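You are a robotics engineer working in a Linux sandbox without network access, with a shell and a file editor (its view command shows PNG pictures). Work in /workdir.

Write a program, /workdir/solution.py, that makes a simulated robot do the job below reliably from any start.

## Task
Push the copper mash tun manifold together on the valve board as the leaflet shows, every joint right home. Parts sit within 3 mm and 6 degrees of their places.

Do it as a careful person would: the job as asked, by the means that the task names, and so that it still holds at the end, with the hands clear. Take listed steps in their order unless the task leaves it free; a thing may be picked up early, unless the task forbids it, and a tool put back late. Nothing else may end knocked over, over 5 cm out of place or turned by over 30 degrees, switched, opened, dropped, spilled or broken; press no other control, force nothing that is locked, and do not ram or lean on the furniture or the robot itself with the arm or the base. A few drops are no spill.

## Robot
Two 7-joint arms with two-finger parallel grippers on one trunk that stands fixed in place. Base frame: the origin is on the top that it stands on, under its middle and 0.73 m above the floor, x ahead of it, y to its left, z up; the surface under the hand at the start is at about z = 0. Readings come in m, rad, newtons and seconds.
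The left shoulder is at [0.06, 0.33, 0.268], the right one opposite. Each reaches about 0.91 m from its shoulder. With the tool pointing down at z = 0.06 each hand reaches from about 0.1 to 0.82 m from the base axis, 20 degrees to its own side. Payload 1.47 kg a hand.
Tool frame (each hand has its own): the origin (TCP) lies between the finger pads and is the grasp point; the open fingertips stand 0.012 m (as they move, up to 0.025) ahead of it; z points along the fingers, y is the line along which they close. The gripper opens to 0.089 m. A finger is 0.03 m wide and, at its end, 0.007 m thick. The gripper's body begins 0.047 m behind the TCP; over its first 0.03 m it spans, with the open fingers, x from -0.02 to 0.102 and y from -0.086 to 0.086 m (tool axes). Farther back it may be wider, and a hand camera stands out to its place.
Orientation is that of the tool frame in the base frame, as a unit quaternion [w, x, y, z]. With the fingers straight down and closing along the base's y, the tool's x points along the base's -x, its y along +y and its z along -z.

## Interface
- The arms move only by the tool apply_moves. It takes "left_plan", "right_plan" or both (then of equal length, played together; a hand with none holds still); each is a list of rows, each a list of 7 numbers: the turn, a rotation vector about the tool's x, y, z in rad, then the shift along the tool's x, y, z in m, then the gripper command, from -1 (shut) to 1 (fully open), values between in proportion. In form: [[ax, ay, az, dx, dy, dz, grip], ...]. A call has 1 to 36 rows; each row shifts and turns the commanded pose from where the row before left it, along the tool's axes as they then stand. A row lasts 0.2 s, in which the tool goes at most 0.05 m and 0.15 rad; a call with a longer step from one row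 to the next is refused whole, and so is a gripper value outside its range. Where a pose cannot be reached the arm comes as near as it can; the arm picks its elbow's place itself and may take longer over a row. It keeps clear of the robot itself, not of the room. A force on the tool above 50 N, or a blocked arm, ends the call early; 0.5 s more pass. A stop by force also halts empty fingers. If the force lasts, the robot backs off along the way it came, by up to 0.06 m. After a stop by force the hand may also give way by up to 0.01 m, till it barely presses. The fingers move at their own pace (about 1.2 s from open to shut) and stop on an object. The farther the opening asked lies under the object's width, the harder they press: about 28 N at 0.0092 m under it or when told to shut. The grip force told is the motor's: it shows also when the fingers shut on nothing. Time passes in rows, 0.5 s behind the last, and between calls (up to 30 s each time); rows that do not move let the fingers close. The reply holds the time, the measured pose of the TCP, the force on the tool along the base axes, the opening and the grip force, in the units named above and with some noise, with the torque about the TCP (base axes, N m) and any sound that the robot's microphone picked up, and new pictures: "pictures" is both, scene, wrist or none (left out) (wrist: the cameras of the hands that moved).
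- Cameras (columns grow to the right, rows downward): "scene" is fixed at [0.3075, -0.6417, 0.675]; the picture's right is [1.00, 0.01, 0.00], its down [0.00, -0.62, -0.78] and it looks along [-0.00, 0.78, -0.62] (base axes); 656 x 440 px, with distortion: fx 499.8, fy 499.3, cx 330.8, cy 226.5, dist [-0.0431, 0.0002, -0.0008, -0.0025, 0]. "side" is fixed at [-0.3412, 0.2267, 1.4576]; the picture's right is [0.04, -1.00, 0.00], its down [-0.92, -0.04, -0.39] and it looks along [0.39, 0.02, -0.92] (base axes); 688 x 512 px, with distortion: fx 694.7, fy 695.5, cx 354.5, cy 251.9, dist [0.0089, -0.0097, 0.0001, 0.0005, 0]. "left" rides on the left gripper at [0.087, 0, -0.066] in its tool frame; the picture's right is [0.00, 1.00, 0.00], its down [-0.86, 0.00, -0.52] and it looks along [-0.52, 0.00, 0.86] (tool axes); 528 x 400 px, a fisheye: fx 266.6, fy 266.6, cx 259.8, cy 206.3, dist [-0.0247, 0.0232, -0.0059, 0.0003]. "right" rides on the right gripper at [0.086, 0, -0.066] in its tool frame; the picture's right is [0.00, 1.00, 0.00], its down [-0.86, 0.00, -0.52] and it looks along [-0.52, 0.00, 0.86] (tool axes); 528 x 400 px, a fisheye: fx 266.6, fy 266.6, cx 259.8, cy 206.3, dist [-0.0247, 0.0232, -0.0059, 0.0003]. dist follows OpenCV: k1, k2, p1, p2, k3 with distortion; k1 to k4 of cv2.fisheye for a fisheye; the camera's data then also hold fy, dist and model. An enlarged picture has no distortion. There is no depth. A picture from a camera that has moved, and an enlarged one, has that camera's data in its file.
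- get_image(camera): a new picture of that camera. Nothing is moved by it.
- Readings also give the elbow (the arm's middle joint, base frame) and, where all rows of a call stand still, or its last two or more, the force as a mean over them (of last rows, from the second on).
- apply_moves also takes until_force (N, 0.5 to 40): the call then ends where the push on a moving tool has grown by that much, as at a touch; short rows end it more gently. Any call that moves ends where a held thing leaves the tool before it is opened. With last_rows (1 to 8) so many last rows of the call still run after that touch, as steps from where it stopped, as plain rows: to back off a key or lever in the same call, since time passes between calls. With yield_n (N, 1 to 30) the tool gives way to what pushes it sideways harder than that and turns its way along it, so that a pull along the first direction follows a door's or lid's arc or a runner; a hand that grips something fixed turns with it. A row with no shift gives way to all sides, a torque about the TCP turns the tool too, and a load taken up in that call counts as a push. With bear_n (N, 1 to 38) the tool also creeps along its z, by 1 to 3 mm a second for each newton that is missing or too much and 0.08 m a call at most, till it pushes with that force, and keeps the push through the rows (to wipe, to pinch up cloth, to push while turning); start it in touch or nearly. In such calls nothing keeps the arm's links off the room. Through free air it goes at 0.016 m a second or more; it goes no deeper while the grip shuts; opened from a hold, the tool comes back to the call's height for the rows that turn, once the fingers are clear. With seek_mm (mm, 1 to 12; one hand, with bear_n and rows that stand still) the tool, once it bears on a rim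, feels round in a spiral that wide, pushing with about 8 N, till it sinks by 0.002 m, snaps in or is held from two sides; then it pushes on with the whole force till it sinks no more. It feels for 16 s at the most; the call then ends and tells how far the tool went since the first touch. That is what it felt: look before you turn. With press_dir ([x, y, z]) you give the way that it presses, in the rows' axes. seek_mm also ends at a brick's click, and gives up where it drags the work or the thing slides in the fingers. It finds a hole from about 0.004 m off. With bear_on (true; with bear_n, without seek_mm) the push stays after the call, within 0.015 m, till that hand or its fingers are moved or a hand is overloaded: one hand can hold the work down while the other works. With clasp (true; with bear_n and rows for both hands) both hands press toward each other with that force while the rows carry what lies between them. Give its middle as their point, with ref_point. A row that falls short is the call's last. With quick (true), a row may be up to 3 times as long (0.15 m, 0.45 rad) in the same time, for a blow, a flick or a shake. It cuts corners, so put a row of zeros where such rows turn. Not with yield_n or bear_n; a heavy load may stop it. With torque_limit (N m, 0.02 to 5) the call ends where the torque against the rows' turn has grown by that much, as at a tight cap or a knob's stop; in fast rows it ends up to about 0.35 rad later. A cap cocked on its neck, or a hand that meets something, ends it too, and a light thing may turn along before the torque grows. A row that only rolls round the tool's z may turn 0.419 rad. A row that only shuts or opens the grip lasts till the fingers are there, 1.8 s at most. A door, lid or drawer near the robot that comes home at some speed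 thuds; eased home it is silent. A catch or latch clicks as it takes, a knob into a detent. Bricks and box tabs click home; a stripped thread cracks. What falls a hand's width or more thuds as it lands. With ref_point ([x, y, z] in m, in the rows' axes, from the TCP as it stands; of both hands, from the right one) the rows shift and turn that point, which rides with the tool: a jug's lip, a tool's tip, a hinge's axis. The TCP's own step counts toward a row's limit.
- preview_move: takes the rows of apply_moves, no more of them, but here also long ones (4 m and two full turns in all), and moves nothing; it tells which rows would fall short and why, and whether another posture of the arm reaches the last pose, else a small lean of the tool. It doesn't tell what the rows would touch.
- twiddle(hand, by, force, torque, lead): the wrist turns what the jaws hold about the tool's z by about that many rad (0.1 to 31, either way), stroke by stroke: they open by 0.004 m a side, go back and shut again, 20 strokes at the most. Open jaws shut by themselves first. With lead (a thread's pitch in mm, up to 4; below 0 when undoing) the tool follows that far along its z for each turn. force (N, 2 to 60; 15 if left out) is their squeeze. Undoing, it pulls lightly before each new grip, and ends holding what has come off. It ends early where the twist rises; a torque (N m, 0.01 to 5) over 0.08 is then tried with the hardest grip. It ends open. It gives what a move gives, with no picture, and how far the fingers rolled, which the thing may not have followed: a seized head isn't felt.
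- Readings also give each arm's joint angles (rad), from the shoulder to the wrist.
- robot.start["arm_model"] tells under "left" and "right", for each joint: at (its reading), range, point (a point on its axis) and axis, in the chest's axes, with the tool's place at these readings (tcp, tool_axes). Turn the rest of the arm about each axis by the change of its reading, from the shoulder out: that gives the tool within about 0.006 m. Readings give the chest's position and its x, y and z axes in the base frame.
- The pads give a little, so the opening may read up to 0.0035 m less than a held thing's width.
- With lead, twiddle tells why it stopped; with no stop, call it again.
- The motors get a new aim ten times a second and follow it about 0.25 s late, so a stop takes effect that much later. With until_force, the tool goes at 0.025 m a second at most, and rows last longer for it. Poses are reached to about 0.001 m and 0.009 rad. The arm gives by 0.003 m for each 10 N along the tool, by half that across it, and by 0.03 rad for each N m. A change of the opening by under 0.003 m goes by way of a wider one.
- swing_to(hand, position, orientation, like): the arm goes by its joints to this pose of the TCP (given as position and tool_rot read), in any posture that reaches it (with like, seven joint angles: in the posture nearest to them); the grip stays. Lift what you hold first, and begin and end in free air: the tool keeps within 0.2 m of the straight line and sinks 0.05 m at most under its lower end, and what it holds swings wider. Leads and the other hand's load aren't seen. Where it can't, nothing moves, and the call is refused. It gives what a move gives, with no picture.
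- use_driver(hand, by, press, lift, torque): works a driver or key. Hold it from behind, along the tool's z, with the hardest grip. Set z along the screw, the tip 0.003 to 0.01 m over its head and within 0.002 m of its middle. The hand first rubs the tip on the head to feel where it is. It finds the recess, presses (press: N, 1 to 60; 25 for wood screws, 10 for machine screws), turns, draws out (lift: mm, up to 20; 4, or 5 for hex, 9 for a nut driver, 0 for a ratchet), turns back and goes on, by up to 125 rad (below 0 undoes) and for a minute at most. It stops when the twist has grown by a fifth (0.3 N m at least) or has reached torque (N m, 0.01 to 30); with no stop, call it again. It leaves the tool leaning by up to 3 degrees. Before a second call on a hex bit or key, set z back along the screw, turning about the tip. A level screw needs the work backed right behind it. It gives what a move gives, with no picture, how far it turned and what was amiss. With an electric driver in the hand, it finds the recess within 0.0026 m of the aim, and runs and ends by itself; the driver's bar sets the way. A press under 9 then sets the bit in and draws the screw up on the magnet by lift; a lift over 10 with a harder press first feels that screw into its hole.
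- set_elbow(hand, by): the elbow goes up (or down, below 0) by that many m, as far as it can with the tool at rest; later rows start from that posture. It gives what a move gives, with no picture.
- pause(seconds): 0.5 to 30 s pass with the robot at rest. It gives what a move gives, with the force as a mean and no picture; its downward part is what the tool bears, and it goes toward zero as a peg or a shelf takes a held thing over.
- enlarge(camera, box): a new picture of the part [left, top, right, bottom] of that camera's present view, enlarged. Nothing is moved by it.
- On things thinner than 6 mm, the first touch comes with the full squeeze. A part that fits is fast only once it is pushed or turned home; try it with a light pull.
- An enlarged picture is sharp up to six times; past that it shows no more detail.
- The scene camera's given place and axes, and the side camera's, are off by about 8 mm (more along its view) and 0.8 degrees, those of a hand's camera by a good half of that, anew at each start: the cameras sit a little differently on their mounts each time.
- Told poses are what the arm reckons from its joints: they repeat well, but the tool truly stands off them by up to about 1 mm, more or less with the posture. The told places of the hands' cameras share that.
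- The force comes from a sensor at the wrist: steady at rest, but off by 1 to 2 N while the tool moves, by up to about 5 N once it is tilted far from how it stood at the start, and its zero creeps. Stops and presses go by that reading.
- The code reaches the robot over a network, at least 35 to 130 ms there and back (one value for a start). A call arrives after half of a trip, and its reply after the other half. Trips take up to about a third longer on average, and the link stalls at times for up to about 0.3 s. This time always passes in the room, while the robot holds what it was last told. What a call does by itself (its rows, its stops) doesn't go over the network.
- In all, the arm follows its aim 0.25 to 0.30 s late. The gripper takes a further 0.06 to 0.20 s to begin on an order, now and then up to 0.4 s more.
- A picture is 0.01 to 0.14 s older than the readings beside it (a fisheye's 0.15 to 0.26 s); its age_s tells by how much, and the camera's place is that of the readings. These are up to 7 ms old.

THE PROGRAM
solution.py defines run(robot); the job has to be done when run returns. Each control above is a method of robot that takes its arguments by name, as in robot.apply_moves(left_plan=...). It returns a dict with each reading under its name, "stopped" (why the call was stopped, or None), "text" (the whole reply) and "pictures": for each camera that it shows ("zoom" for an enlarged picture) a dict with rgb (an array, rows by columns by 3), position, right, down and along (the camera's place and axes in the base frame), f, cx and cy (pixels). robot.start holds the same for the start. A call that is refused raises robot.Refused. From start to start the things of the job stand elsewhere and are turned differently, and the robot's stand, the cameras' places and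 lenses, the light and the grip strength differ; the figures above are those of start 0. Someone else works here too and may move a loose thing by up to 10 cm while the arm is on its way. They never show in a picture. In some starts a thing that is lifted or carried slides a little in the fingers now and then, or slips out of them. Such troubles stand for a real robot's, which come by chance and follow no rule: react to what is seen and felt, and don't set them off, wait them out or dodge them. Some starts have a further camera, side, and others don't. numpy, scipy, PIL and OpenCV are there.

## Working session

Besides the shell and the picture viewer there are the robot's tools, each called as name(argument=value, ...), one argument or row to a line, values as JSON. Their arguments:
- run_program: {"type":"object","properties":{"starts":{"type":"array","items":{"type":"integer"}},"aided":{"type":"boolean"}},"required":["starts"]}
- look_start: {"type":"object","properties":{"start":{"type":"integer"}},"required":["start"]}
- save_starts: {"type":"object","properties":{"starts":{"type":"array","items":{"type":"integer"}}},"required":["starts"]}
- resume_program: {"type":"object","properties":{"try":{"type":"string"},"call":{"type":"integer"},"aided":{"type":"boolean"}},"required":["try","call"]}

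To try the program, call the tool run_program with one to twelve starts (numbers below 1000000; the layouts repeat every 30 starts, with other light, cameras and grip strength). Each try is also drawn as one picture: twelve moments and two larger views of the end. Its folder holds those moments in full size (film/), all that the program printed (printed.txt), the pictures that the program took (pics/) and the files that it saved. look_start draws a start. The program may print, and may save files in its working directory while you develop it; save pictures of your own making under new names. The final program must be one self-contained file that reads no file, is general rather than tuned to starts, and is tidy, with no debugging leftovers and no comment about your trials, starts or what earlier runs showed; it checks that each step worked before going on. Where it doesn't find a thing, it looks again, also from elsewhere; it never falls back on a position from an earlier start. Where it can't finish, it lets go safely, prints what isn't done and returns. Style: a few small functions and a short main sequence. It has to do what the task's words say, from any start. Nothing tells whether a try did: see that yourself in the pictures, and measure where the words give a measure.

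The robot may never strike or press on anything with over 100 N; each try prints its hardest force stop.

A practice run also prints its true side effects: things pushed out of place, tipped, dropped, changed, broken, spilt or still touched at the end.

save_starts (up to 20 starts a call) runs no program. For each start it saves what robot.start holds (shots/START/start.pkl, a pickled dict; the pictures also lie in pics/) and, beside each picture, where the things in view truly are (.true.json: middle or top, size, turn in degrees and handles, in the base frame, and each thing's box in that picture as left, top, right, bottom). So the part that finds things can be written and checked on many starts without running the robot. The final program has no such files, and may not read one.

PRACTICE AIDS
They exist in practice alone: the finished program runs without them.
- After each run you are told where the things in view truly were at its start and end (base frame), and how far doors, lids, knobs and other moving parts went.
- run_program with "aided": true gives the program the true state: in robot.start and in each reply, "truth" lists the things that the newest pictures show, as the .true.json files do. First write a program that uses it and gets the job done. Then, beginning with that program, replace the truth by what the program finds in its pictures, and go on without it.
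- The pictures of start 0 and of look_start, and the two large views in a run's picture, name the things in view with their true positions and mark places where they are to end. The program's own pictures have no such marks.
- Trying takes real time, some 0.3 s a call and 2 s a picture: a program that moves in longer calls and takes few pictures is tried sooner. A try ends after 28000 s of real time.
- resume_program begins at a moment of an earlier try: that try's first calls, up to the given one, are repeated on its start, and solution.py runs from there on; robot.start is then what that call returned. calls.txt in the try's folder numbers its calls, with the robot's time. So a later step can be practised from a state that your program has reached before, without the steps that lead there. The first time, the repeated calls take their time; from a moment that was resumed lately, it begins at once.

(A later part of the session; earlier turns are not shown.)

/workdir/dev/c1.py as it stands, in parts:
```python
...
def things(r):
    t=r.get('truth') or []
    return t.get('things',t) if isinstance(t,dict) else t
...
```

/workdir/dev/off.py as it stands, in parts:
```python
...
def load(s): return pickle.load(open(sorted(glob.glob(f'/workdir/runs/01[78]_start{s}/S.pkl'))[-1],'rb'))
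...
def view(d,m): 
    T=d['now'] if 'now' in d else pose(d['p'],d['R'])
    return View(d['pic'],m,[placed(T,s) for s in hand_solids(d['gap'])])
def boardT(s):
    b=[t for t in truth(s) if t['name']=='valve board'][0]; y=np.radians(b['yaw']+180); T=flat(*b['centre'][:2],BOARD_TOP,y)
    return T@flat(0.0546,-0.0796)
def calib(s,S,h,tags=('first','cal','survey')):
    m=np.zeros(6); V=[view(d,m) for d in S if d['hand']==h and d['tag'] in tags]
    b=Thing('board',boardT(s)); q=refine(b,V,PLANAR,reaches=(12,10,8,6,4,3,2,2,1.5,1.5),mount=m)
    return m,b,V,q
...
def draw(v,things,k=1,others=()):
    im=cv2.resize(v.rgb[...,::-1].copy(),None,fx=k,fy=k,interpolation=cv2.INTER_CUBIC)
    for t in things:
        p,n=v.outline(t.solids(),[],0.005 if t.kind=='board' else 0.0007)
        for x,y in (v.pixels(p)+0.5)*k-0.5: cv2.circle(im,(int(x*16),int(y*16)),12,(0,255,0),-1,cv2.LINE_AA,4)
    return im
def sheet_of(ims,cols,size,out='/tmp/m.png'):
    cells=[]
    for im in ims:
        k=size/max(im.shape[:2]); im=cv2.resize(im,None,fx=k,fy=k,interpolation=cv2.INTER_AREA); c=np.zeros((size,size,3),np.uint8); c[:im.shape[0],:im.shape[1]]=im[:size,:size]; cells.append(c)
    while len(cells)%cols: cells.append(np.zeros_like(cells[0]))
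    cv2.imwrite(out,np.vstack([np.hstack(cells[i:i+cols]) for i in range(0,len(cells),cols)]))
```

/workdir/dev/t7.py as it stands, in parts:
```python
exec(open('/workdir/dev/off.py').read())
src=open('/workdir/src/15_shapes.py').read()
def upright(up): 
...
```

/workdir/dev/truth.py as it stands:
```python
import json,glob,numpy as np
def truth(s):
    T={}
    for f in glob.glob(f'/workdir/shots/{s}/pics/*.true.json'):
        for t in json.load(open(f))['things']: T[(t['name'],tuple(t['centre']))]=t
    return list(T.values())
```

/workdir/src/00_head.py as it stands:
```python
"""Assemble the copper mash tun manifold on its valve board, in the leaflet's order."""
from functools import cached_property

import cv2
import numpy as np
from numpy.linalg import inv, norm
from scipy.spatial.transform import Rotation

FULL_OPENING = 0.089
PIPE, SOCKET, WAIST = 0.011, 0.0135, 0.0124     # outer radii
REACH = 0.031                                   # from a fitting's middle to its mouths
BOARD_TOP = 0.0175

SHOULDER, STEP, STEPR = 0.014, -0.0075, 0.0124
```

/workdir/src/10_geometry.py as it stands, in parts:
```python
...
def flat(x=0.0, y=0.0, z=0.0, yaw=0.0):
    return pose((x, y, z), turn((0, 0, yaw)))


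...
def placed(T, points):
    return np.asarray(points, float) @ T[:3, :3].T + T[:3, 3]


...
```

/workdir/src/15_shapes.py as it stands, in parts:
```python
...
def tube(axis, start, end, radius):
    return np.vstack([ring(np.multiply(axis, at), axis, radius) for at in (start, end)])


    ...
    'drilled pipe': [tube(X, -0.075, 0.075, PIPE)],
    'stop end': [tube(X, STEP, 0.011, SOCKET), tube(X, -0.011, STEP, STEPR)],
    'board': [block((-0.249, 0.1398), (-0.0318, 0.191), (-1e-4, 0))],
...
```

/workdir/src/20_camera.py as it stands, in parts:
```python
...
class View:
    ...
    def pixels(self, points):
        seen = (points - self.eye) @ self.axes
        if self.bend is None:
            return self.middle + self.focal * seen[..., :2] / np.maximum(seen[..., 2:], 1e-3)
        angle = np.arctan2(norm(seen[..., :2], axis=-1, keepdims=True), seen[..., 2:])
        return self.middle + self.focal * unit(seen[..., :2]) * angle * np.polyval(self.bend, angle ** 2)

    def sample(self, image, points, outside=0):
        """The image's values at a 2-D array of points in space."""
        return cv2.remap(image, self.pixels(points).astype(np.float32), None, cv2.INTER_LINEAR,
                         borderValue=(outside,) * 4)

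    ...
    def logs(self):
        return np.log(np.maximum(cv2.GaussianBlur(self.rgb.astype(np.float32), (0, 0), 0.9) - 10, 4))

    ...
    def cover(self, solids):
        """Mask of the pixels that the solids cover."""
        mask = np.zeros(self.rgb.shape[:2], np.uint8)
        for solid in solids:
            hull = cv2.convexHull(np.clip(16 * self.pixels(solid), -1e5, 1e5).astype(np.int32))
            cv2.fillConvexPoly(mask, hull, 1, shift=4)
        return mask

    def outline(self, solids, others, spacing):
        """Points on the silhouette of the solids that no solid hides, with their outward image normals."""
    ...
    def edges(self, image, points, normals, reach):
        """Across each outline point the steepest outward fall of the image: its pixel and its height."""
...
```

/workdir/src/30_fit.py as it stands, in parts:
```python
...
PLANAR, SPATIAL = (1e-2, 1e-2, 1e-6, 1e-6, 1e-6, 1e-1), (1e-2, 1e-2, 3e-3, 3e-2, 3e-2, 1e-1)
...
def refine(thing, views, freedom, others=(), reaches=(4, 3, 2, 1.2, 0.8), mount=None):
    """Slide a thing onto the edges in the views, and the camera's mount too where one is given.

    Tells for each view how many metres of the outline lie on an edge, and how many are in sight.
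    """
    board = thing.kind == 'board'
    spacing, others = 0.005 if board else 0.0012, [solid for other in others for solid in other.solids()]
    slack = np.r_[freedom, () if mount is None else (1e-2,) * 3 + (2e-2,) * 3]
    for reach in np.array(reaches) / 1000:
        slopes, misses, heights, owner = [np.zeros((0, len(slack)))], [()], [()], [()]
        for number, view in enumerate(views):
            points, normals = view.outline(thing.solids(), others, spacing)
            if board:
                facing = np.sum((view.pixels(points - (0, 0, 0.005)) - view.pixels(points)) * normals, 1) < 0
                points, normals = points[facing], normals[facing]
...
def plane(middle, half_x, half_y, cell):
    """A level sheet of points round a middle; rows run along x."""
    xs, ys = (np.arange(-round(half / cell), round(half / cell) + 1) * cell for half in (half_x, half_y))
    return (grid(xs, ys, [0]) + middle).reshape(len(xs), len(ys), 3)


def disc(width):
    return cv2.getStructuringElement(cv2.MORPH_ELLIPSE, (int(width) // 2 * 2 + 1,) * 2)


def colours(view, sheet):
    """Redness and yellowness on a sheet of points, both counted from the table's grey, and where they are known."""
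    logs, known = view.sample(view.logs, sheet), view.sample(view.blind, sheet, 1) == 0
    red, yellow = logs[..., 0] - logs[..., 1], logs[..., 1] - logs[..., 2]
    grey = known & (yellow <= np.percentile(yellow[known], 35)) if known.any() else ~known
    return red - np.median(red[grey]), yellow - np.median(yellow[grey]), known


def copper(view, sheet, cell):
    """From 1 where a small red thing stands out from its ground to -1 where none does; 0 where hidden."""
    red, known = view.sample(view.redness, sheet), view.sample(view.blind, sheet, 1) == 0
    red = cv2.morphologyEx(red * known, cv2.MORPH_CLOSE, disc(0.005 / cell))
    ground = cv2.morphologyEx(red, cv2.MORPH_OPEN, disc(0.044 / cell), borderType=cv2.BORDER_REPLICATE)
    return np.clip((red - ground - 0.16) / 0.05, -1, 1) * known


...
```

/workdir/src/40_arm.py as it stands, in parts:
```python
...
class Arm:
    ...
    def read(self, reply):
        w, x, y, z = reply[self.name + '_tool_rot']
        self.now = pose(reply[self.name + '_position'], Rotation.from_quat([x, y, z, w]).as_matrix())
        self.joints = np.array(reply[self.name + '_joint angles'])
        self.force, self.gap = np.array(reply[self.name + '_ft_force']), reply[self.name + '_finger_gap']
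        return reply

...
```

View /tmp/m.png

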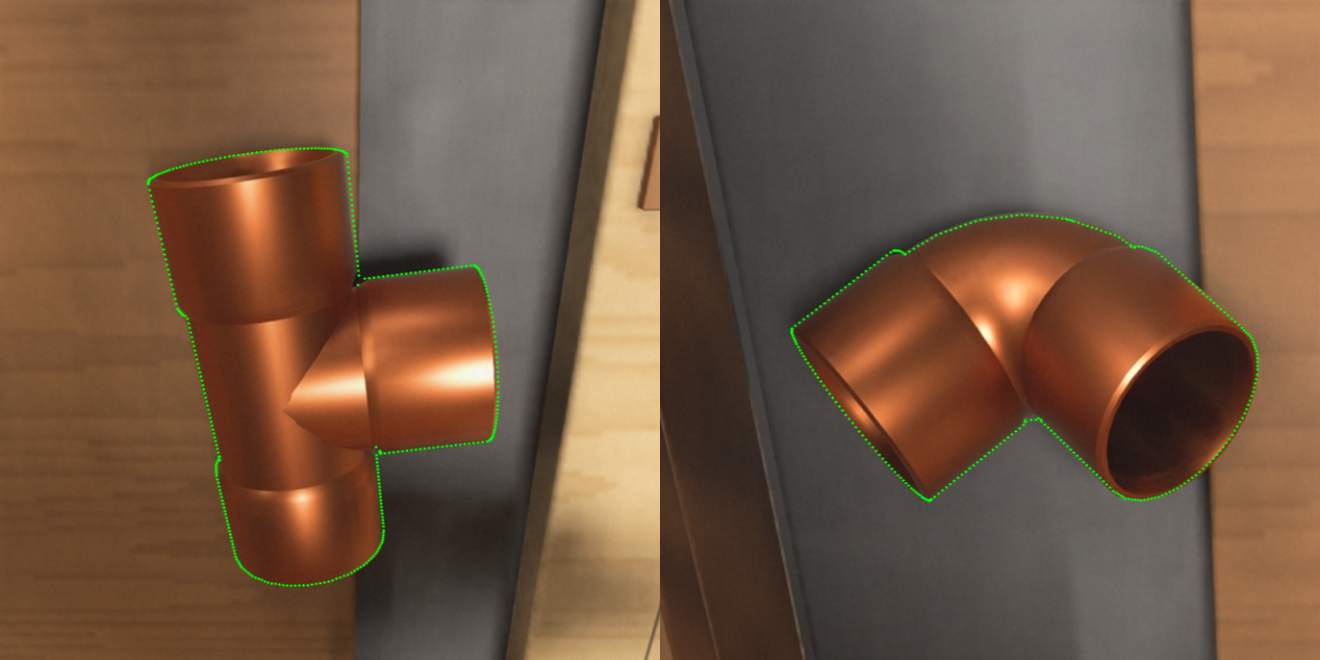

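```bash
cd /workdir && python3 - <<'E'
s=open('src/15_shapes.py').read()
s=s.replace("tube(X, STEP, 0.011, SOCKET), tube(X, -0.011, STEP, STEPR)","tube(X, -0.0073, 0.0108, SOCKET), tube(X, -0.0108, -0.0073, WAIST)").replace("SHOULDER","SOCKET")
open('src/15_shapes.py','w').write(s)
h=open('src/00_head.py').read()
h=h.replace("SHOULDER, STEP, STEPR = 0.014, -0.0075, 0.0124\n","").replace("0.0124 ","0.0125 ").replace("0.031 ","0.0312")
open('src/00_head.py','w').write(h)
E
cat > dev/t8.py <<'E'
exec(open('/workdir/dev/off.py').read())
from scipy.optimize import minimize
ims=[]
def border(w,h,lean,d):
    u=np.linspace(-1,1,25)*w/2; v=np.linspace(0.03,0.97,15)*h
    P=[(-d,a) for a in u]+[(h+d,a) for a in u]+[(b,s*(w/2+d)) for b in v for s in(-1,1)]
    P=np.array(P); return np.c_[P[:,0]*np.sin(lean),P[:,1],P[:,0]*np.cos(lean)+0.003]
for s in (0,8,9,16):
    S=load(s); V=[]
    for h in('left','right'):
        m,b,_,q=calib(s,S,h); V+=[view(d,m) for d in S if d['hand']==h and d['tag'] in('first','survey','cal')]
    c=placed(boardT(s),(-0.0546,0.0796,0))
    def score(p,d):
        T=flat(p[0],p[1],0,p[2]); a,b=placed(T,border(*p[3:],-d))[None],placed(T,border(*p[3:],d))[None]; tot=0
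        for v in V:
            k=(v.sample(v.blind,a,1)==0)&(v.sample(v.blind,b,1)==0); L=v.logs[...,2].copy()
            tot+=np.sum(np.clip(v.sample(L,a)-v.sample(L,b),-0.1,0.4)*k)
        return -tot
    best=min(((score(p,0.008),p) for p in [np.array([x,c[1]+y,a,0.5,0.35,l]) for x in np.arange(0.47,0.58,0.015) for y in(-0.04,0,0.04) for a in(-0.1,0,0.1) for l in (0.3,0.5)]),key=lambda r:r[0]); p=best[1]
    for d in (0.012,0.006,0.003):
        r=minimize(score,p,args=(d,),method='Nelder-Mead',options=dict(initial_simplex=np.vstack([p,p+np.diag([.015,.02,.04,.04,.04,.08])*d/0.012]),maxfev=300)); p=r.x
    print(s,c,p,r.fun)
    for v in V[:1]+[v for v in V if abs(v.eye[1]-c[1])<0.15 and v.eye[2]>0.38][:1]:
        im=v.rgb[...,::-1].copy()
        for x,y in v.pixels(placed(flat(p[0],p[1],0,p[2]),border(*p[3:],0))): cv2.circle(im,(int(x),int(y)),1,(0,255,0),-1)
        ims.append(im)
sheet_of(ims,4,450)
E
python3 dev/t8.py
```

```text
0 [0.346  0.245  0.0175] [0.5419 0.2919 0.0803 0.4224 0.1834 0.5048] -149.08901977539062
8 [ 0.355  -0.27    0.0175] [ 0.5306 -0.2313 -0.1179  0.4969  0.1778  0.7278] -93.28742218017578
9 [0.337  0.054  0.0175] [ 0.5297  0.027  -0.1091  0.4225  0.1676  0.5107] -179.99501037597656
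16 [0.346  0.156  0.0175] [0.5135 0.2054 0.0415 0.4216 0.2999 0.5142] -156.3712921142578
```

View /tmp/m.png

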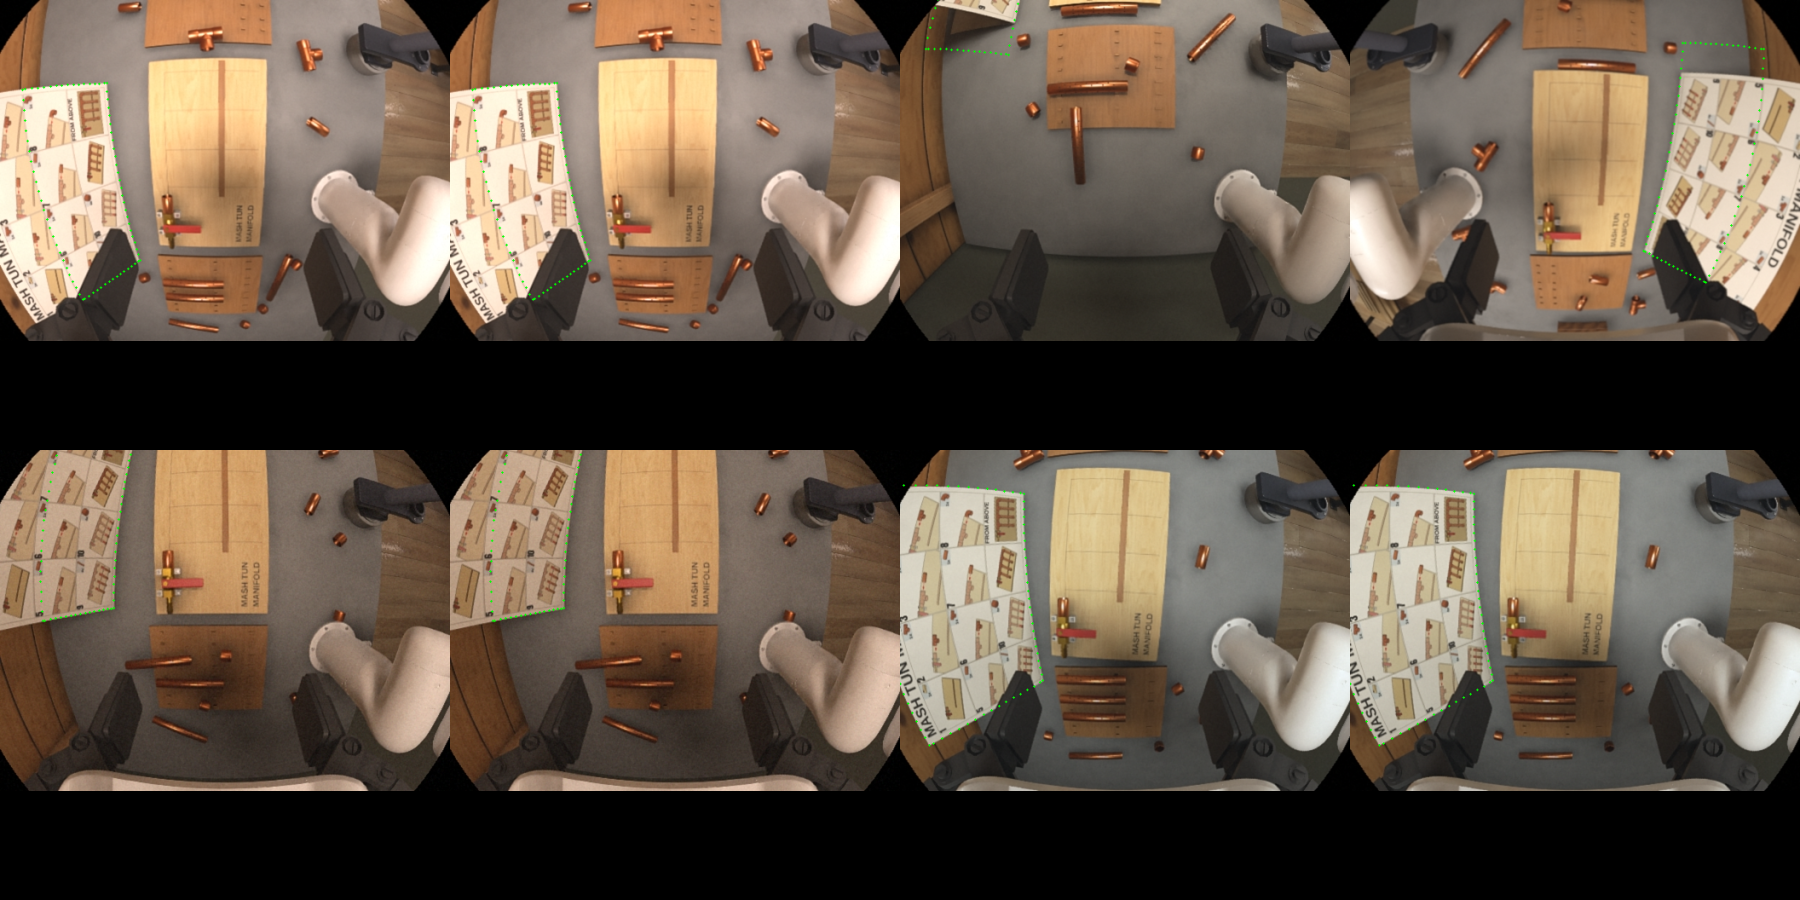

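```bash
cd /workdir && cat > src/00_head.py <<'E'
"""Assemble the copper mash tun manifold on its valve board, in the leaflet's order.

The hand cameras find the board and the parts by fitting their shapes to edges. Each part is first
laid flat on the board, gripped afresh, measured against its joint and pushed home.
"""
from collections import namedtuple
from functools import cached_property
from itertools import product

import cv2
import numpy as np
from numpy.linalg import inv, norm
from scipy.spatial import ConvexHull
from scipy.spatial.transform import Rotation

PIPE, SOCKET, WAIST = 0.011, 0.0135, 0.0125     # outer radii
LEG = 0.0312                                    # from a fitting's middle to its mouths
DEPTH = 0.0167                                  # of a joint that is home
PITCH = 0.075                                   # between two branches
BOARD_TOP = 0.0175
FULL_OPENING = 0.089
HOVER = 0.145                                   # height of the TCP between two places
X, Y, UP = np.eye(3)

E
cat > src/10_geometry.py <<'E'

# ---------------------------------------------------------------- geometry

def turn(vector):
    """Rotation matrix of a rotation vector."""
    return cv2.Rodrigues(np.asarray(vector, float))[0]


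def angles(rotation):
    """Rotation vector of a rotation matrix."""
    return Rotation.from_matrix(rotation).as_rotvec()


def pose(place=(0, 0, 0), rotation=np.eye(3)):
    T = np.eye(4)
    T[:3, :3], T[:3, 3] = rotation, place
    return T


def flat(x=0.0, y=0.0, z=0.0, yaw=0.0):
    return pose((x, y, z), turn(yaw * UP))


def hand_pose(place, heading, lean=0.0):
    """Fingers down, closing level, camera toward the heading; a positive lean lifts the camera."""
    return pose(place, turn(heading * UP) @ turn(np.pi * X) @ turn(lean * Y))


def shifted(T, by):
    return pose(T[:3, 3] + by, T[:3, :3])


def at_height(T, z):
    return shifted(T, (z - T[2, 3]) * UP)


def between(A, B, share):
    twist = angles(B[:3, :3] @ A[:3, :3].T)
    return pose(A[:3, 3] + share * (B[:3, 3] - A[:3, 3]), turn(share * twist) @ A[:3, :3])


def placed(T, points):
    return np.asarray(points, float) @ T[:3, :3].T + T[:3, 3]


def heading_of(T):
    return np.arctan2(T[1, 0], T[0, 0])


def apart(A, B):
    return norm(A[:3, 3] - B[:3, 3])


def angle_between(A, B):
    return norm(angles(A[:3, :3].T @ B[:3, :3]))


def unit(vectors):
    return vectors / (norm(vectors, axis=-1, keepdims=True) + 1e-12)


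def grid(*ranges):
    return np.stack(np.meshgrid(*ranges, indexing='ij'), -1).reshape(-1, len(ranges)).astype(float)


def circle(count):
    return np.arange(count) * 2 * np.pi / count

E
cat > src/15_shapes.py <<'E'

# ---------------------------------------------------------------- shapes
# A shape is a list of convex solids, each given by its corner points. A part's x axis points
# toward the joint that it is pushed onto; the board's points along the main line to the valve.

def ring(middle, axis, radius):
    side, around = unit(np.cross(axis, UP + 1e-6 * Y)), circle(24)[:, None]
    return middle + radius * (np.cos(around) * side + np.sin(around) * np.cross(side, axis))


def tube(axis, start, end, radius):
    return np.vstack([ring(at * axis, axis, radius) for at in (start, end)])


BEND = np.vstack([ring(SOCKET * (1 - np.array([np.sin(a), np.cos(a), 1])), np.cos(a) * X - np.sin(a) * Y, WAIST)
                  for a in circle(24)[:7]])
PARTS = {
    'tee': [tube(axis, SOCKET, LEG, SOCKET) for axis in (X, -X, Y)]
    + [tube(X, -SOCKET, SOCKET, WAIST), tube(Y, 0, SOCKET, WAIST)],
    'elbow': [tube(X, SOCKET, LEG, SOCKET), tube(Y, SOCKET, LEG, SOCKET), BEND],
    'short pipe': [tube(X, -0.023, 0.023, PIPE)],
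    'drilled pipe': [tube(X, -0.075, 0.075, PIPE)],
    'stop end': [tube(X, -0.0073, 0.0108, SOCKET), tube(X, -0.0108, -0.0073, WAIST)],
}
FITTINGS = ('tee', 'elbow')
SHEET_TOP = np.array([0.15, 0, 0.26])
SHAPES = {
    **PARTS,
    'board': [grid((-0.249, 0.1398), (-0.0318, 0.191), (-1e-4, 0))],
    'slab': [grid((-0.249, 0.1398), (-0.0318, 0.191), (-0.1, 0))],
    'strip': [grid((-0.246, 0.021), (0.1017, 0.1138), (-0.01, 0.0025))],
    'stub': [tube(X, 0.0145, 0.052, PIPE)],
    'valve': [grid((0.052, 0.137), (-0.025, 0.025), (0, 0.033)), grid((0.073, 0.094), (-0.013, 0.067), (0.03, 0.04))],
    'leaflet': [np.vstack([grid((0, 0.17), (-0.212, 0.212), (0,)), grid((0, 0.02), (-0.212, 0.212), (0,)) + SHEET_TOP])],
    'arm base': [tube(UP, 0, 0.008, 0.063), tube(UP, 0, 0.2, 0.048), tube(UP, 0.17, 0.33, 0.07)],
    'trunk': [tube(UP, 0, 0.09, 0.052), grid((-0.2, 0.01), (-0.04, 0.04), (0, 0.8))],
    'table': [grid((-2, 2), (-2, 2), (-1, 0))],
    'wall': [grid((0, 1), (-2, 2), (0, 2))],
}
FACES = {kind: [np.unique(ConvexHull(solid).equations.round(6), axis=0) for solid in solids]
         for kind, solids in SHAPES.items()}
CORNERS = {kind: np.vstack(solids) for kind, solids in SHAPES.items()}
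SPAN = {kind: norm(corners, axis=1).max() for kind, corners in CORNERS.items()}


class Thing:
    def __init__(self, kind, T):
        self.kind, self.T = kind, T

    @property
    def place(self):
        return self.T[:3, 3]

    @property
    def tilt(self):
        """How far a part is from lying flat."""
        return np.arccos(min(abs(self.T[2, 2]), 1)) if self.kind in FITTINGS else np.arcsin(min(abs(self.T[2, 0]), 1))

    def solids(self):
        return [placed(self.T, solid) for solid in SHAPES[self.kind]]

    def right_side_up(self):
        """Of the poses that a part's symmetry makes alike, take the one whose z points upward."""
        x, y, z = self.T[:3, :3].T
        if self.kind not in FITTINGS:
            y = unit(np.cross(UP + 1e-6 * Y, x))
        elif z[2] < 0:
            x, y = (-x, y) if self.kind == 'tee' else (y, x)
        self.T = pose(self.place, np.column_stack([x, y, np.cross(x, y)]))


def solids_of(things):
    return [solid for thing in things for solid in thing.solids()]


def room(balls, things):
    """The least distance of balls (rows of x, y, z, radius) from the things."""
    least = 0.03
    for thing in things:
        local = (balls[:, :3] - thing.place) @ thing.T[:3, :3]
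        near = norm(local, axis=1) - balls[:, 3] < SPAN[thing.kind] + least
        for faces in FACES[thing.kind] if near.any() else ():
            least = min(least, np.min((local[near] @ faces[:, :3].T + faces[:, 3]).max(1) - balls[near, 3]))
    return least


def fingertip(opening):
    """How far the fingertips stand ahead of the TCP."""
    return 0.025 - 0.013 * (max(opening - 0.018, 0) / 0.071) ** 2


def hand_solids(opening):
    """Fingers, knuckles and body in the tool's frame, as they hide things from the hand's camera."""
    y, z = opening / 2, fingertip(opening)
    finger = np.vstack([grid((-0.015, 0.015), (y, y + 0.007), (z,)),
                        grid((-0.015, 0.015), (y, y + 0.013), (z - 0.015, z - 0.05))])
    knuckle = np.vstack([grid((-0.014, 0.014), (y - 0.004, y + 0.02), (z - 0.045,)),
                         grid((-0.01, 0.01), (0.02, y + 0.042), (-0.055, -0.075)),
                         grid((-0.01, 0.01), (0.02, 0.055), (-0.105,))])
    body = np.vstack([grid((-0.021, 0.021), (-0.05, 0.05), (-0.062,)), grid((-0.036, 0.036), (-0.05, 0.05), (-0.11,))])
    return [finger, finger * (1, -1, 1), knuckle, knuckle * (1, -1, 1), body]


def hand_balls(T, opening):
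    """Balls that fill the fingers, the gripper, its camera and the wrist at a pose."""
    y, z, across = opening / 2, fingertip(opening), np.linspace(-0.015, 0.015, 7)
    side = np.vstack([grid(across, (y, y + 0.007), (z, z - 0.005, z - 0.01, z - 0.015), (0,)),
                      grid(across, (y, y + 0.013), (z - 0.02, z - 0.03, z - 0.04), (0,)),
                      (0, y + 0.008, z - 0.055, 0.016), (0, y + 0.026, -0.065, 0.017), (0, 0.03, -0.095, 0.028)])
    balls = np.vstack([side, side * (1, -1, 1, 1), (0.087, 0, -0.066, 0.02), (0.06, 0, -0.09, 0.018),
                       (-0.03, 0, -0.105, 0.027), grid((0,), (0,), (-0.11, -0.15, -0.2, -0.25), (0.046,))])
    return np.column_stack([placed(T, balls[:, :3]), balls[:, 3]])


def part_balls(kind, T):
    corners = CORNERS[kind][::3]
    points = placed(T, np.vstack([corners * (share, 1, 1) for share in (1, 0.75, 0.5, 0.25, 0)]))
    return np.column_stack([points, np.zeros(len(points))])

E
python3 - <<'E'
s=open('/workdir/src/30_fit.py').read()
s=s.replace("spacing, others = 0.005 if board else 0.0012, [solid for other in others for solid in other.solids()]",
"""spacing = 0.005 if board else 0.0012
    others = solids_of(other for other in others if other is not thing
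                       and apart(other.T, thing.T) < SPAN[other.kind] + SPAN[thing.kind] + 0.02)""")
a=s.index('def copper(view')
s=s[:a]+'''def copper(view, sheet, others):
    """From 1 where a small red thing stands out from its ground to -1 where none does; 0 where hidden."""
    cell = sheet[1, 0, 0] - sheet[0, 0, 0]
    red, known = view.sample(view.redness, sheet), view.sample(view.blind, sheet, 1) == 0
    taken = cv2.dilate(view.sample(view.cover(solids_of(others)), sheet), disc(0.006 / cell)) > 0
    red = cv2.morphologyEx(np.where(known & ~taken, red, -1).astype(np.float32), cv2.MORPH_CLOSE, disc(0.008 / cell))
    ground = cv2.morphologyEx(np.where(known & ~taken, red, 2).astype(np.float32), cv2.MORPH_ERODE, disc(0.05 / cell))
    ground = cv2.dilate(np.where(ground < 2, ground, -1), disc(0.05 / cell))
    return np.clip((red - ground - 0.16) / 0.05, -1, 1) * (known & ~taken)


def search(kind, rotations, views, maps, sheet, allowed=True):
    """For each rotation the place on the sheet where the shape's silhouette matches the maps best."""
    middle, cell = sheet.mean((0, 1)), sheet[1, 0, 0] - sheet[0, 0, 0]
    half, results = int(1.2 * SPAN[kind] / cell) + 3, []
    for R in rotations:
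        solids, total = [solid @ R.T for solid in SHAPES[kind]], 0
        for view, evidence in zip(views, maps):
            ray, stencil = middle - view.eye, np.zeros((2 * half + 1,) * 2, np.float32)
            for solid in solids:
                corners = (solid[:, :2] - np.outer(solid[:, 2], ray[:2] / ray[2])) / cell + half
                cv2.fillConvexPoly(stencil, cv2.convexHull((16 * corners[:, ::-1]).astype(np.int32)), 1, shift=4)
            total += cv2.filter2D(evidence, -1, 2 * stencil - cv2.dilate(stencil, disc(5)), borderType=cv2.BORDER_CONSTANT)
        best = np.unravel_index((total * allowed).argmax(), total.shape)
        results.append((total[best] * cell ** 2 / len(views), Thing(kind, pose(sheet[best], R))))
    return sorted(results, key=lambda result: -result[0])


def rests(kind, odd):
    """Rotations in which a part may be met: lying flat or, if odd, leaning and standing."""
    if kind == 'drilled pipe':
        return [] if odd else [turn(yaw * UP) for yaw in circle(90)[:45]]
    hinges = [turn(a * UP) @ X for a in circle(8)] if kind in FITTINGS else [Y, -Y]
    tips = [turn(angle * hinge) for hinge in hinges for angle in circle(12)[1:4]] if odd else [np.eye(3)]
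    return [turn(yaw * UP) @ tip for tip in tips for yaw in circle(18 if odd else 24)]


def recognise(views, point, reach, others):
    """The part near a point whose outline the pictures bear out best, or None."""
    sheet = plane(point, reach + 0.09, reach + 0.09, 0.002)
    maps, allowed = [copper(view, sheet, others) for view in views], norm(sheet - point, axis=2) < reach
    best = 0, 0, None
    for odd in (False, True):
        guesses = [guess for kind in PARTS for guess in search(kind, rests(kind, odd), views, maps, sheet, allowed)[:5]]
        least = max(0.6 * max(area for area, _ in guesses), 2.5e-4)
        for part in [part for area, part in guesses if area > least]:
            good, seen = refine(part, views, SPATIAL, others).sum(0)
            if 0.008 < part.place[2] + 0.01 < 0.08 and 2.5 * good - 1.5 * seen > best[0]:
                best = 2.5 * good - 1.5 * seen, good / seen, part
        if best[1] > 0.75 or least == 2.5e-4:
            break
    if best[2]:
        best[2].right_side_up()
        best[2].quality = best[1]
    return best[2]


def copper_spots(view, others):
    """Middles and lengths of the copper-coloured patches under the camera that nothing known explains."""
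    sheet = plane((0.33, view.eye[1], 0.017), 0.39, 0.33, 0.002)
    red = colours(view, sheet)[0]
    mask = cv2.morphologyEx((copper(view, sheet, others) > 0).astype(np.uint8), cv2.MORPH_OPEN, disc(5))
    count, labels = cv2.connectedComponents(mask)
    spots = []
    for patch in (labels == i for i in range(1, count)):
        low, high = sheet[patch].min(0), sheet[patch].max(0)
        if patch.sum() > 60 and np.percentile(red[patch], 80) > 0.45 and abs((low + high)[1] / 2 - view.eye[1]) < 0.23:
            spots.append(((low + high) / 2, norm(high - low)))
    return sorted(spots, key=lambda spot: -spot[1])


def find_board(views):
    """The pale yellow board; its red valve handle tells which way round it lies."""
    sheet = plane((0.33, 0, BOARD_TOP), 0.33, 0.75, 0.005)
    seen = [colours(view, sheet) for view in views]
    wood = sum(np.where((yellow > 0.15) & (red < 0.24), 1, -1) * known for red, yellow, known in seen)
    spins = [turn(yaw * UP) for yaw in circle(120)[:60]]
    area, board = search('board', spins, views[:1], [np.clip(wood, -1, 1).astype(np.float32)], sheet)[0]
    if area < 0.04:
        return None
    handle = plane((0.084, 0.03, 0.04), 0.02, 0.03, 0.004)
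    ways = [board.T, board.T @ flat(*2 * CORNERS['board'].mean(0)[:2], 0, np.pi)]
    board.T = max(ways, key=lambda T: max(np.percentile(view.sample(view.redness, placed(T, handle)), 90) for view in views))
    return board


def find_leaflet(views, near):
    """The white sheet that leans on its stand behind a point, by the fall of light across its border."""
    def border(margin):
        foot = grid((-margin / 0.3,), np.linspace(-0.2, 0.2, 12))
        sides = grid(np.linspace(0.05, 0.9, 10), (-0.211 - margin, 0.211 + margin))
        return np.vstack([foot, sides]) @ [SHEET_TOP, Y]

    best = np.array([near[0] + 0.2, near[1], 0])
    for step, count in ((0.016, 8), (0.005, 3)):
        steps = np.arange(-count, count + 1) * step
        trials = [flat(x, y, 0, yaw) for x, y, yaw in best + grid(steps, steps, 4 * steps[abs(steps) < 0.06])]
        inner, outer = (np.array([placed(T, border(margin)) for T in trials]) for margin in (-0.7 * step, 0.7 * step))
        score = 0
        for view in views:
            known = (view.sample(view.blind, inner, 1) | view.sample(view.blind, outer, 1)) == 0
            score += np.sum(known * np.clip((view.sample(view.logs, inner) - view.sample(view.logs, outer))[..., 2], -0.2, 0.4), 1)
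        T = trials[np.argmax(score)]
        best = np.array([*T[:2, 3], heading_of(T)])
    return Thing('leaflet', T)

'''
open('/workdir/src/30_fit.py','w').write(s)
E
cat > dev/t9.py <<'E'
exec(open('/workdir/dev/off.py').read())
ims=[]
for s in map(int,sys.argv[1:]):
    S=load(s); M={h:calib(s,S,h)[0] for h in('left','right')}
    B=boardT(s); t0=time.time()
    L=find_leaflet([view(d,M[d['hand']]) for d in S if d['tag'] in('first',)],placed(B,(-0.0546,0.0796,0))); print(s,'leaflet',L.place,heading_of(L.T),time.time()-t0)
    known=[L,Thing('valve',B),Thing('stub',B@flat(z=SOCKET))]
    TT=[t for t in truth(s) if t['name']!='valve board']
    for d in S:
        if d['tag']=='survey':
            sp=copper_spots(view(d,M[d['hand']]),known)
            print(' spots',[(min(int(1e3*norm((np.array(t['centre'])-p)[:2])) for t in TT),int(l*1e3)) for p,l in sp])
    for d in S:
        if d['tag']=='zoom':
            v=view(d,M[d['hand']]); c=np.array(d['of']['centre']); t0=time.time()
            p=recognise([v],np.r_[c[:2],0.017],0.02,known)
            ok=p and p.kind in d['of']['name']
            if not ok or p.quality<0.75 or p.tilt>0.35:
                print(' ',d['of']['name'],d['of']['tilt'],'->',p and (p.kind,round(p.quality,2),int(np.degrees(p.tilt)),(p.place-c)*1e3),round(time.time()-t0,1)); ims.append(draw(v,[p] if p else []))
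sheet_of(ims[:40],8,240)
E
python3 dev/t9.py 0 8 9 16
```

```text
0 leaflet [0.546 0.293 0.   ] 0.064 0.356825590133667
 spots [(2, 89), (1, 81), (3, 64)]
 spots [(28, 118), (4, 66), (0, 46)]
 spots [(13, 170), (1, 155), (38, 86), (38, 82), (50, 51), (2, 46), (1, 45), (2, 44)]
 spots [(1, 158), (2, 154), (2, 153), (13, 141), (0, 42), (1, 41), (7, 38)]
 spots [(3, 91), (3, 90), (2, 80), (2, 69), (2, 60), (1, 50), (19, 32)]
 spots [(4, 88), (2, 67), (6, 61), (12, 35), (14, 28)]
  copper tee 0 -> ('tee', np.float64(0.68), 31, array([  1.0738, -10.2007,  -6.5254])) 1.7
  copper tee 0 -> ('tee', np.float64(0.73), 3, array([  3.1822,  -0.0921, -10.5538])) 1.6
  stop end 0 -> None 1.9
  drilled pipe 94 -> None 1.8
  drilled pipe 0 -> ('drilled pipe', np.float64(0.73), 2, array([ 0.8757,  4.7109, -7.6524])) 1.7
  stop end 0 -> None 1.8
  drilled pipe 94 -> None 1.8
  drilled pipe 0 -> ('drilled pipe', np.float64(0.7), 5, array([ 1.8104, -0.7645, -9.2744])) 1.7
  copper tee 0 -> ('tee', np.float64(0.71), 2, array([  4.4988,   5.0339, -10.6132])) 1.6
  copper elbow 132 -> None 1.6
  copper tee 0 -> ('tee', np.float64(0.75), 2, array([-6.1648,  9.3678, -8.2557])) 1.8
  copper elbow 132 -> ('elbow', np.float64(0.76), 49, array([-7.1745, -0.3472, -1.1707])) 1.8
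8 leaflet [ 0.528 -0.265  0.   ] -0.108 0.3576180934906006
 spots [(1, 166), (0, 154), (8, 137), (44, 70), (0, 45), (1, 43), (1, 41), (48, 39), (1, 38)]
 spots [(1, 151), (22, 108), (56, 65), (56, 45), (2, 42), (0, 39), (1, 36)]
 spots [(2, 166), (5, 87), (39, 72), (49, 57), (3, 42)]
 spots [(5, 94), (8, 89), (4, 62), (3, 55), (10, 51)]
 spots [(4, 96), (1, 88), (1, 73), (3, 61), (9, 36), (11, 35)]
 spots [(2, 88), (3, 75), (1, 56), (11, 35)]
  stop end 0 -> ('stop end', np.float64(0.63), 1, array([  2.1802,  -0.877 , -10.9997])) 1.6
  drilled pipe 163 -> None 1.5
  copper tee 0 -> ('tee', np.float64(0.71), 4, array([ 0.8279, -2.6005, -6.2907])) 1.5
  copper tee 0 -> ('tee', np.float64(0.64), 0, array([-11.0837,   6.7365,  -8.8742])) 1.6
  copper tee 0 -> ('tee', np.float64(0.73), 2, array([ -5.9975,  -3.7064, -10.1013])) 1.6
  copper tee 0 -> ('tee', np.float64(0.68), 0, array([-12.5756,  11.2351,  -8.6585])) 1.7
9 leaflet [0.532 0.028 0.   ] -0.108 0.312725305557251
 spots [(13, 101), (3, 65), (1, 46), (2, 44), (2, 38)]
 spots [(4, 166), (3, 160), (1, 153), (19, 124), (1, 46), (2, 38), (2, 35)]
 spots [(2, 163), (2, 162), (1, 155), (22, 111), (2, 38), (0, 38)]
 spots [(3, 69), (3, 66), (4, 59), (2, 54), (3, 46)]
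 spots [(1, 87), (10, 87), (3, 86), (4, 67), (0, 66), (1, 53)]
 spots [(1, 94), (7, 86), (1, 82)]
  stop end 0 -> ('stop end', np.float64(0.71), 0, array([-10.8028,  -2.2779, -13.951 ])) 1.8
  short pipe 0 -> ('short pipe', np.float64(0.63), 56, array([1.4313, 0.5054, 3.65  ])) 1.8
  drilled pipe 0 -> None 1.7
  drilled pipe 4 -> ('drilled pipe', np.float64(0.68), 3, array([ 0.1121,  0.4762, -3.8012])) 1.6
  stop end 0 -> ('stop end', np.float64(0.64), 31, array([-1.3388, -3.3812, -3.2967])) 1.5
  drilled pipe 0 -> ('drilled pipe', np.float64(0.7), 6, array([ 9.8607, -6.8562, 17.1843])) 1.6
  drilled pipe 3 -> ('drilled pipe', np.float64(0.69), 5, array([-0.3037,  0.9359,  6.2441])) 1.5
  drilled pipe 0 -> ('drilled pipe', np.float64(0.63), 4, array([-0.0232,  0.1706,  3.2461])) 1.4
  drilled pipe 0 -> ('drilled pipe', np.float64(0.61), 7, array([ 2.2125, -0.3925,  4.2738])) 1.5
  stop end 0 -> None 1.7
  short pipe 0 -> ('short pipe', np.float64(0.61), 0, array([-1.86  , -1.2215, -4.7578])) 1.6
  short pipe 0 -> ('short pipe', np.float64(0.74), 3, array([-5.2604, -3.6844, -8.0401])) 1.5
  copper tee 0 -> ('tee', np.float64(0.74), 1, array([-3.1561, -0.0954, -9.3387])) 1.7
  short pipe 0 -> ('short pipe', np.float64(0.64), 4, array([ -6.2642,   0.9544, -10.5185])) 1.7
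16 leaflet [0.514 0.204 0.   ] 0.044 0.34569764137268066
 spots [(2, 92), (5, 92), (2, 59)]
 spots [(4, 154), (2, 153), (2, 61), (1, 43)]
 spots [(3, 155), (2, 153), (32, 94), (46, 60), (53, 51), (0, 43), (1, 42), (2, 42), (2, 41)]
 spots [(1, 154), (2, 154), (2, 153), (1, 48), (1, 44), (2, 42), (1, 38)]
 spots [(3, 91), (6, 89), (7, 89), (3, 60), (8, 52), (15, 28), (12, 26)]
 spots [(8, 90), (3, 63), (1, 62), (3, 57)]
  copper tee 0 -> ('tee', np.float64(0.65), 3, array([ 0.7754,  5.4505, -8.5447])) 1.6
  copper tee 0 -> ('tee', np.float64(0.62), 0, array([-7.9561, -9.8181, -6.3679])) 1.5
  short pipe 0 -> ('short pipe', np.float64(0.72), 4, array([-3.0179, -1.1928, -5.1601])) 1.5
  drilled pipe 0 -> ('drilled pipe', np.float64(0.73), 2, array([ 1.7035,  1.947 , -5.645 ])) 1.6
  stop end 90 -> ('stop end', np.float64(0.69), 85, array([ 0.2347, -0.1823,  1.0406])) 1.5
  drilled pipe 4 -> ('drilled pipe', np.float64(0.64), 5, array([ 0.9617, -0.3436, -5.4309])) 1.5
  stop end 90 -> ('stop end', np.float64(0.9), 74, array([-4.3517, -2.352 , -8.3378])) 1.6
  copper tee 0 -> ('tee', np.float64(0.68), 57, array([-9.8988, -8.4785, -9.6931])) 1.5
  copper tee 0 -> ('tee', np.float64(0.73), 51, array([  2.4353,   8.8064, -11.2862])) 1.5
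  copper tee 0 -> ('tee', np.float64(0.71), 1, array([ -8.2563,  -6.9622, -11.709 ])) 1.6
  copper elbow 90 -> None 1.5
  copper elbow 90 -> None 1.6
```

View /tmp/m.png

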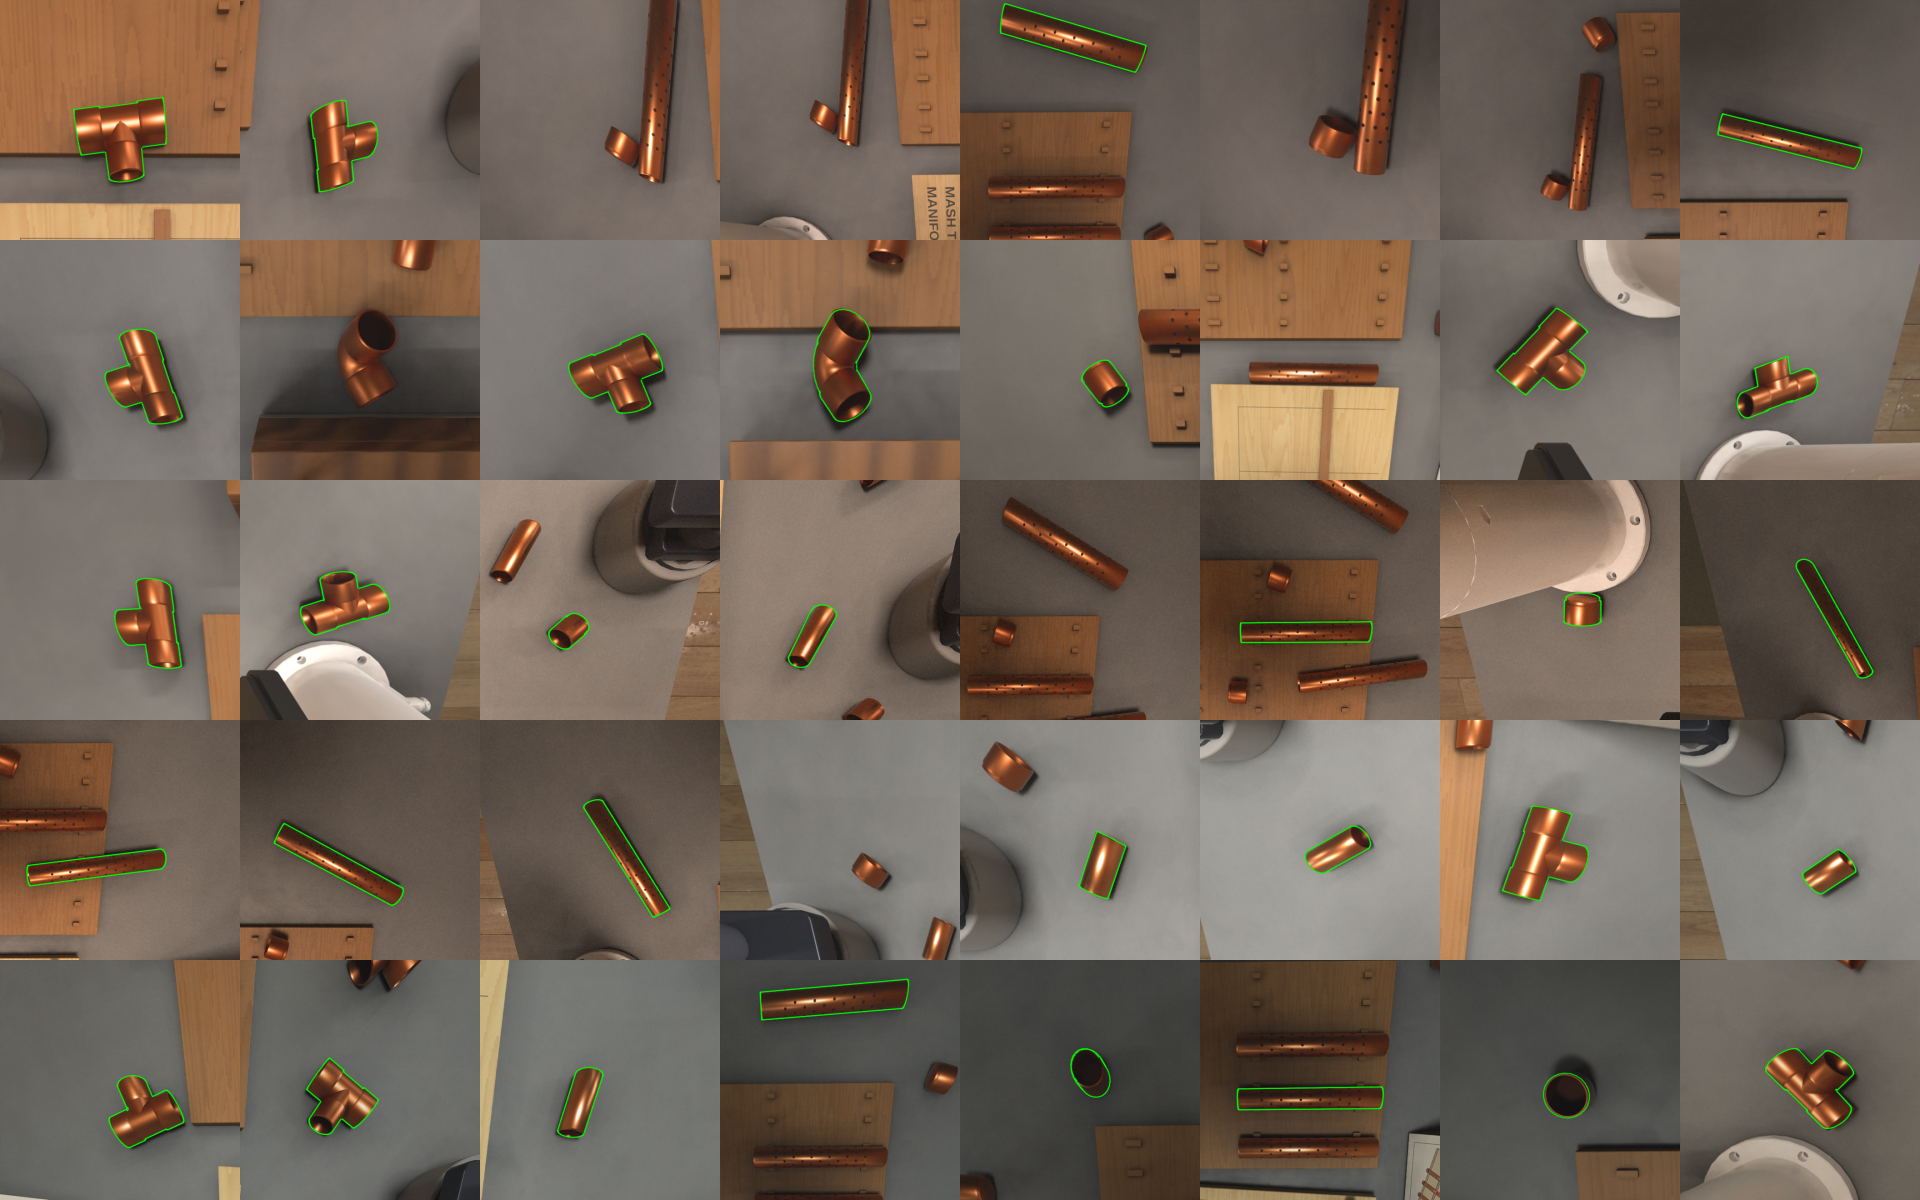

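```bash
cd /workdir && cat > dev/t10.py <<'E'
exec(open('/workdir/dev/off.py').read())
rows=[]
for s in (0,8,9,16):
    S=load(s); M={h:calib(s,S,h)[0] for h in('left','right')}
    n=0
    for d in S:
        if d['tag']=='zoom' and d['of']['name'] in('copper tee','short pipe') and d['of']['tilt']==0 and n<4:
            v=view(d,M[d['hand']]); c=np.array(d['of']['centre']); n+=1
            kind=d['of']['name'].replace('copper ','')
            T=flat(*c,np.radians(d['of']['yaw']+180))@flat(0,-0.00885*(kind=='tee')); t=Thing(kind,T); q=refine(t,[v],PLANAR)
            p,nn=v.outline(t.solids(),[],0.0006); k=v.focal/norm(c-v.eye)
            off=np.linspace(-0.003,0.003,61)*k; sp=(v.pixels(p)[:,None]+nn[:,None]*off[:,None]).astype(np.float32)
            rgb=cv2.remap(v.rgb,sp,None,cv2.INTER_LINEAR)[...,::-1]; r=cv2.remap(v.redness,sp,None,cv2.INTER_LINEAR)
            im=np.hstack([rgb,cv2.applyColorMap(np.clip(r/0.9*255,0,255).astype(np.uint8),cv2.COLORMAP_TURBO)])
            im=cv2.resize(im,(220,440)); im[::8,55]=255; im[::8,165]=255; rows.append(im); print(s,kind,round(k/1e3,1),q[0,0]/q[0,1],np.round(r.mean(0)[15:46:3],2))
cv2.imwrite('/tmp/m.png',np.vstack([np.hstack(rows[:8]),np.hstack(rows[8:16])]))
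E
python3 dev/t10.py
```

```text
0 tee 2.5 0.49467514350102476 [0.73 0.69 0.64 0.58 0.52 0.47 0.42 0.39 0.37 0.36 0.35]
0 short pipe 2.6 0.6097440964032039 [0.58 0.53 0.47 0.4  0.33 0.26 0.21 0.17 0.14 0.13 0.12]
0 tee 2.0 0.5822197504520897 [0.54 0.5  0.47 0.42 0.37 0.31 0.26 0.21 0.18 0.16 0.14]
0 short pipe 2.5 0.5892016691008791 [0.63 0.61 0.56 0.5  0.42 0.34 0.27 0.22 0.19 0.17 0.16]
8 tee 2.7 0.47208856534822313 [0.57 0.5  0.42 0.35 0.28 0.22 0.17 0.14 0.11 0.1  0.09]
8 tee 2.7 0.6105284573218209 [0.55 0.51 0.46 0.39 0.31 0.24 0.18 0.14 0.11 0.1  0.1 ]
8 short pipe 2.2 0.5293817671243746 [0.75 0.71 0.67 0.63 0.58 0.54 0.51 0.47 0.43 0.41 0.4 ]
8 short pipe 1.6 0.5977357751047871 [0.49 0.45 0.41 0.37 0.32 0.27 0.23 0.18 0.14 0.12 0.1 ]
9 short pipe 1.7 0.543783678128211 [0.62 0.57 0.52 0.46 0.4  0.35 0.29 0.24 0.21 0.18 0.16]
9 short pipe 2.2 0.5948698582213799 [0.42 0.39 0.35 0.31 0.27 0.22 0.17 0.14 0.12 0.1  0.09]
9 short pipe 2.2 0.5573500069097875 [0.42 0.37 0.32 0.26 0.21 0.15 0.11 0.07 0.05 0.03 0.02]
9 tee 3.9 0.585041719244907 [0.72 0.67 0.6  0.49 0.38 0.28 0.22 0.19 0.18 0.17 0.17]
16 short pipe 2.9 0.6748553350971386 [0.54 0.51 0.46 0.4  0.31 0.22 0.14 0.09 0.05 0.03 0.02]
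16 tee 1.7 0.5497854093597635 [0.43 0.38 0.32 0.27 0.21 0.16 0.11 0.07 0.04 0.02 0.01]
16 tee 1.6 0.42604947498474466 [0.45 0.4  0.34 0.28 0.23 0.17 0.12 0.08 0.05 0.03 0.01]
16 short pipe 2.0 0.6301493097493203 [0.5  0.45 0.39 0.33 0.27 0.2  0.13 0.08 0.04 0.02 0.  ]
```

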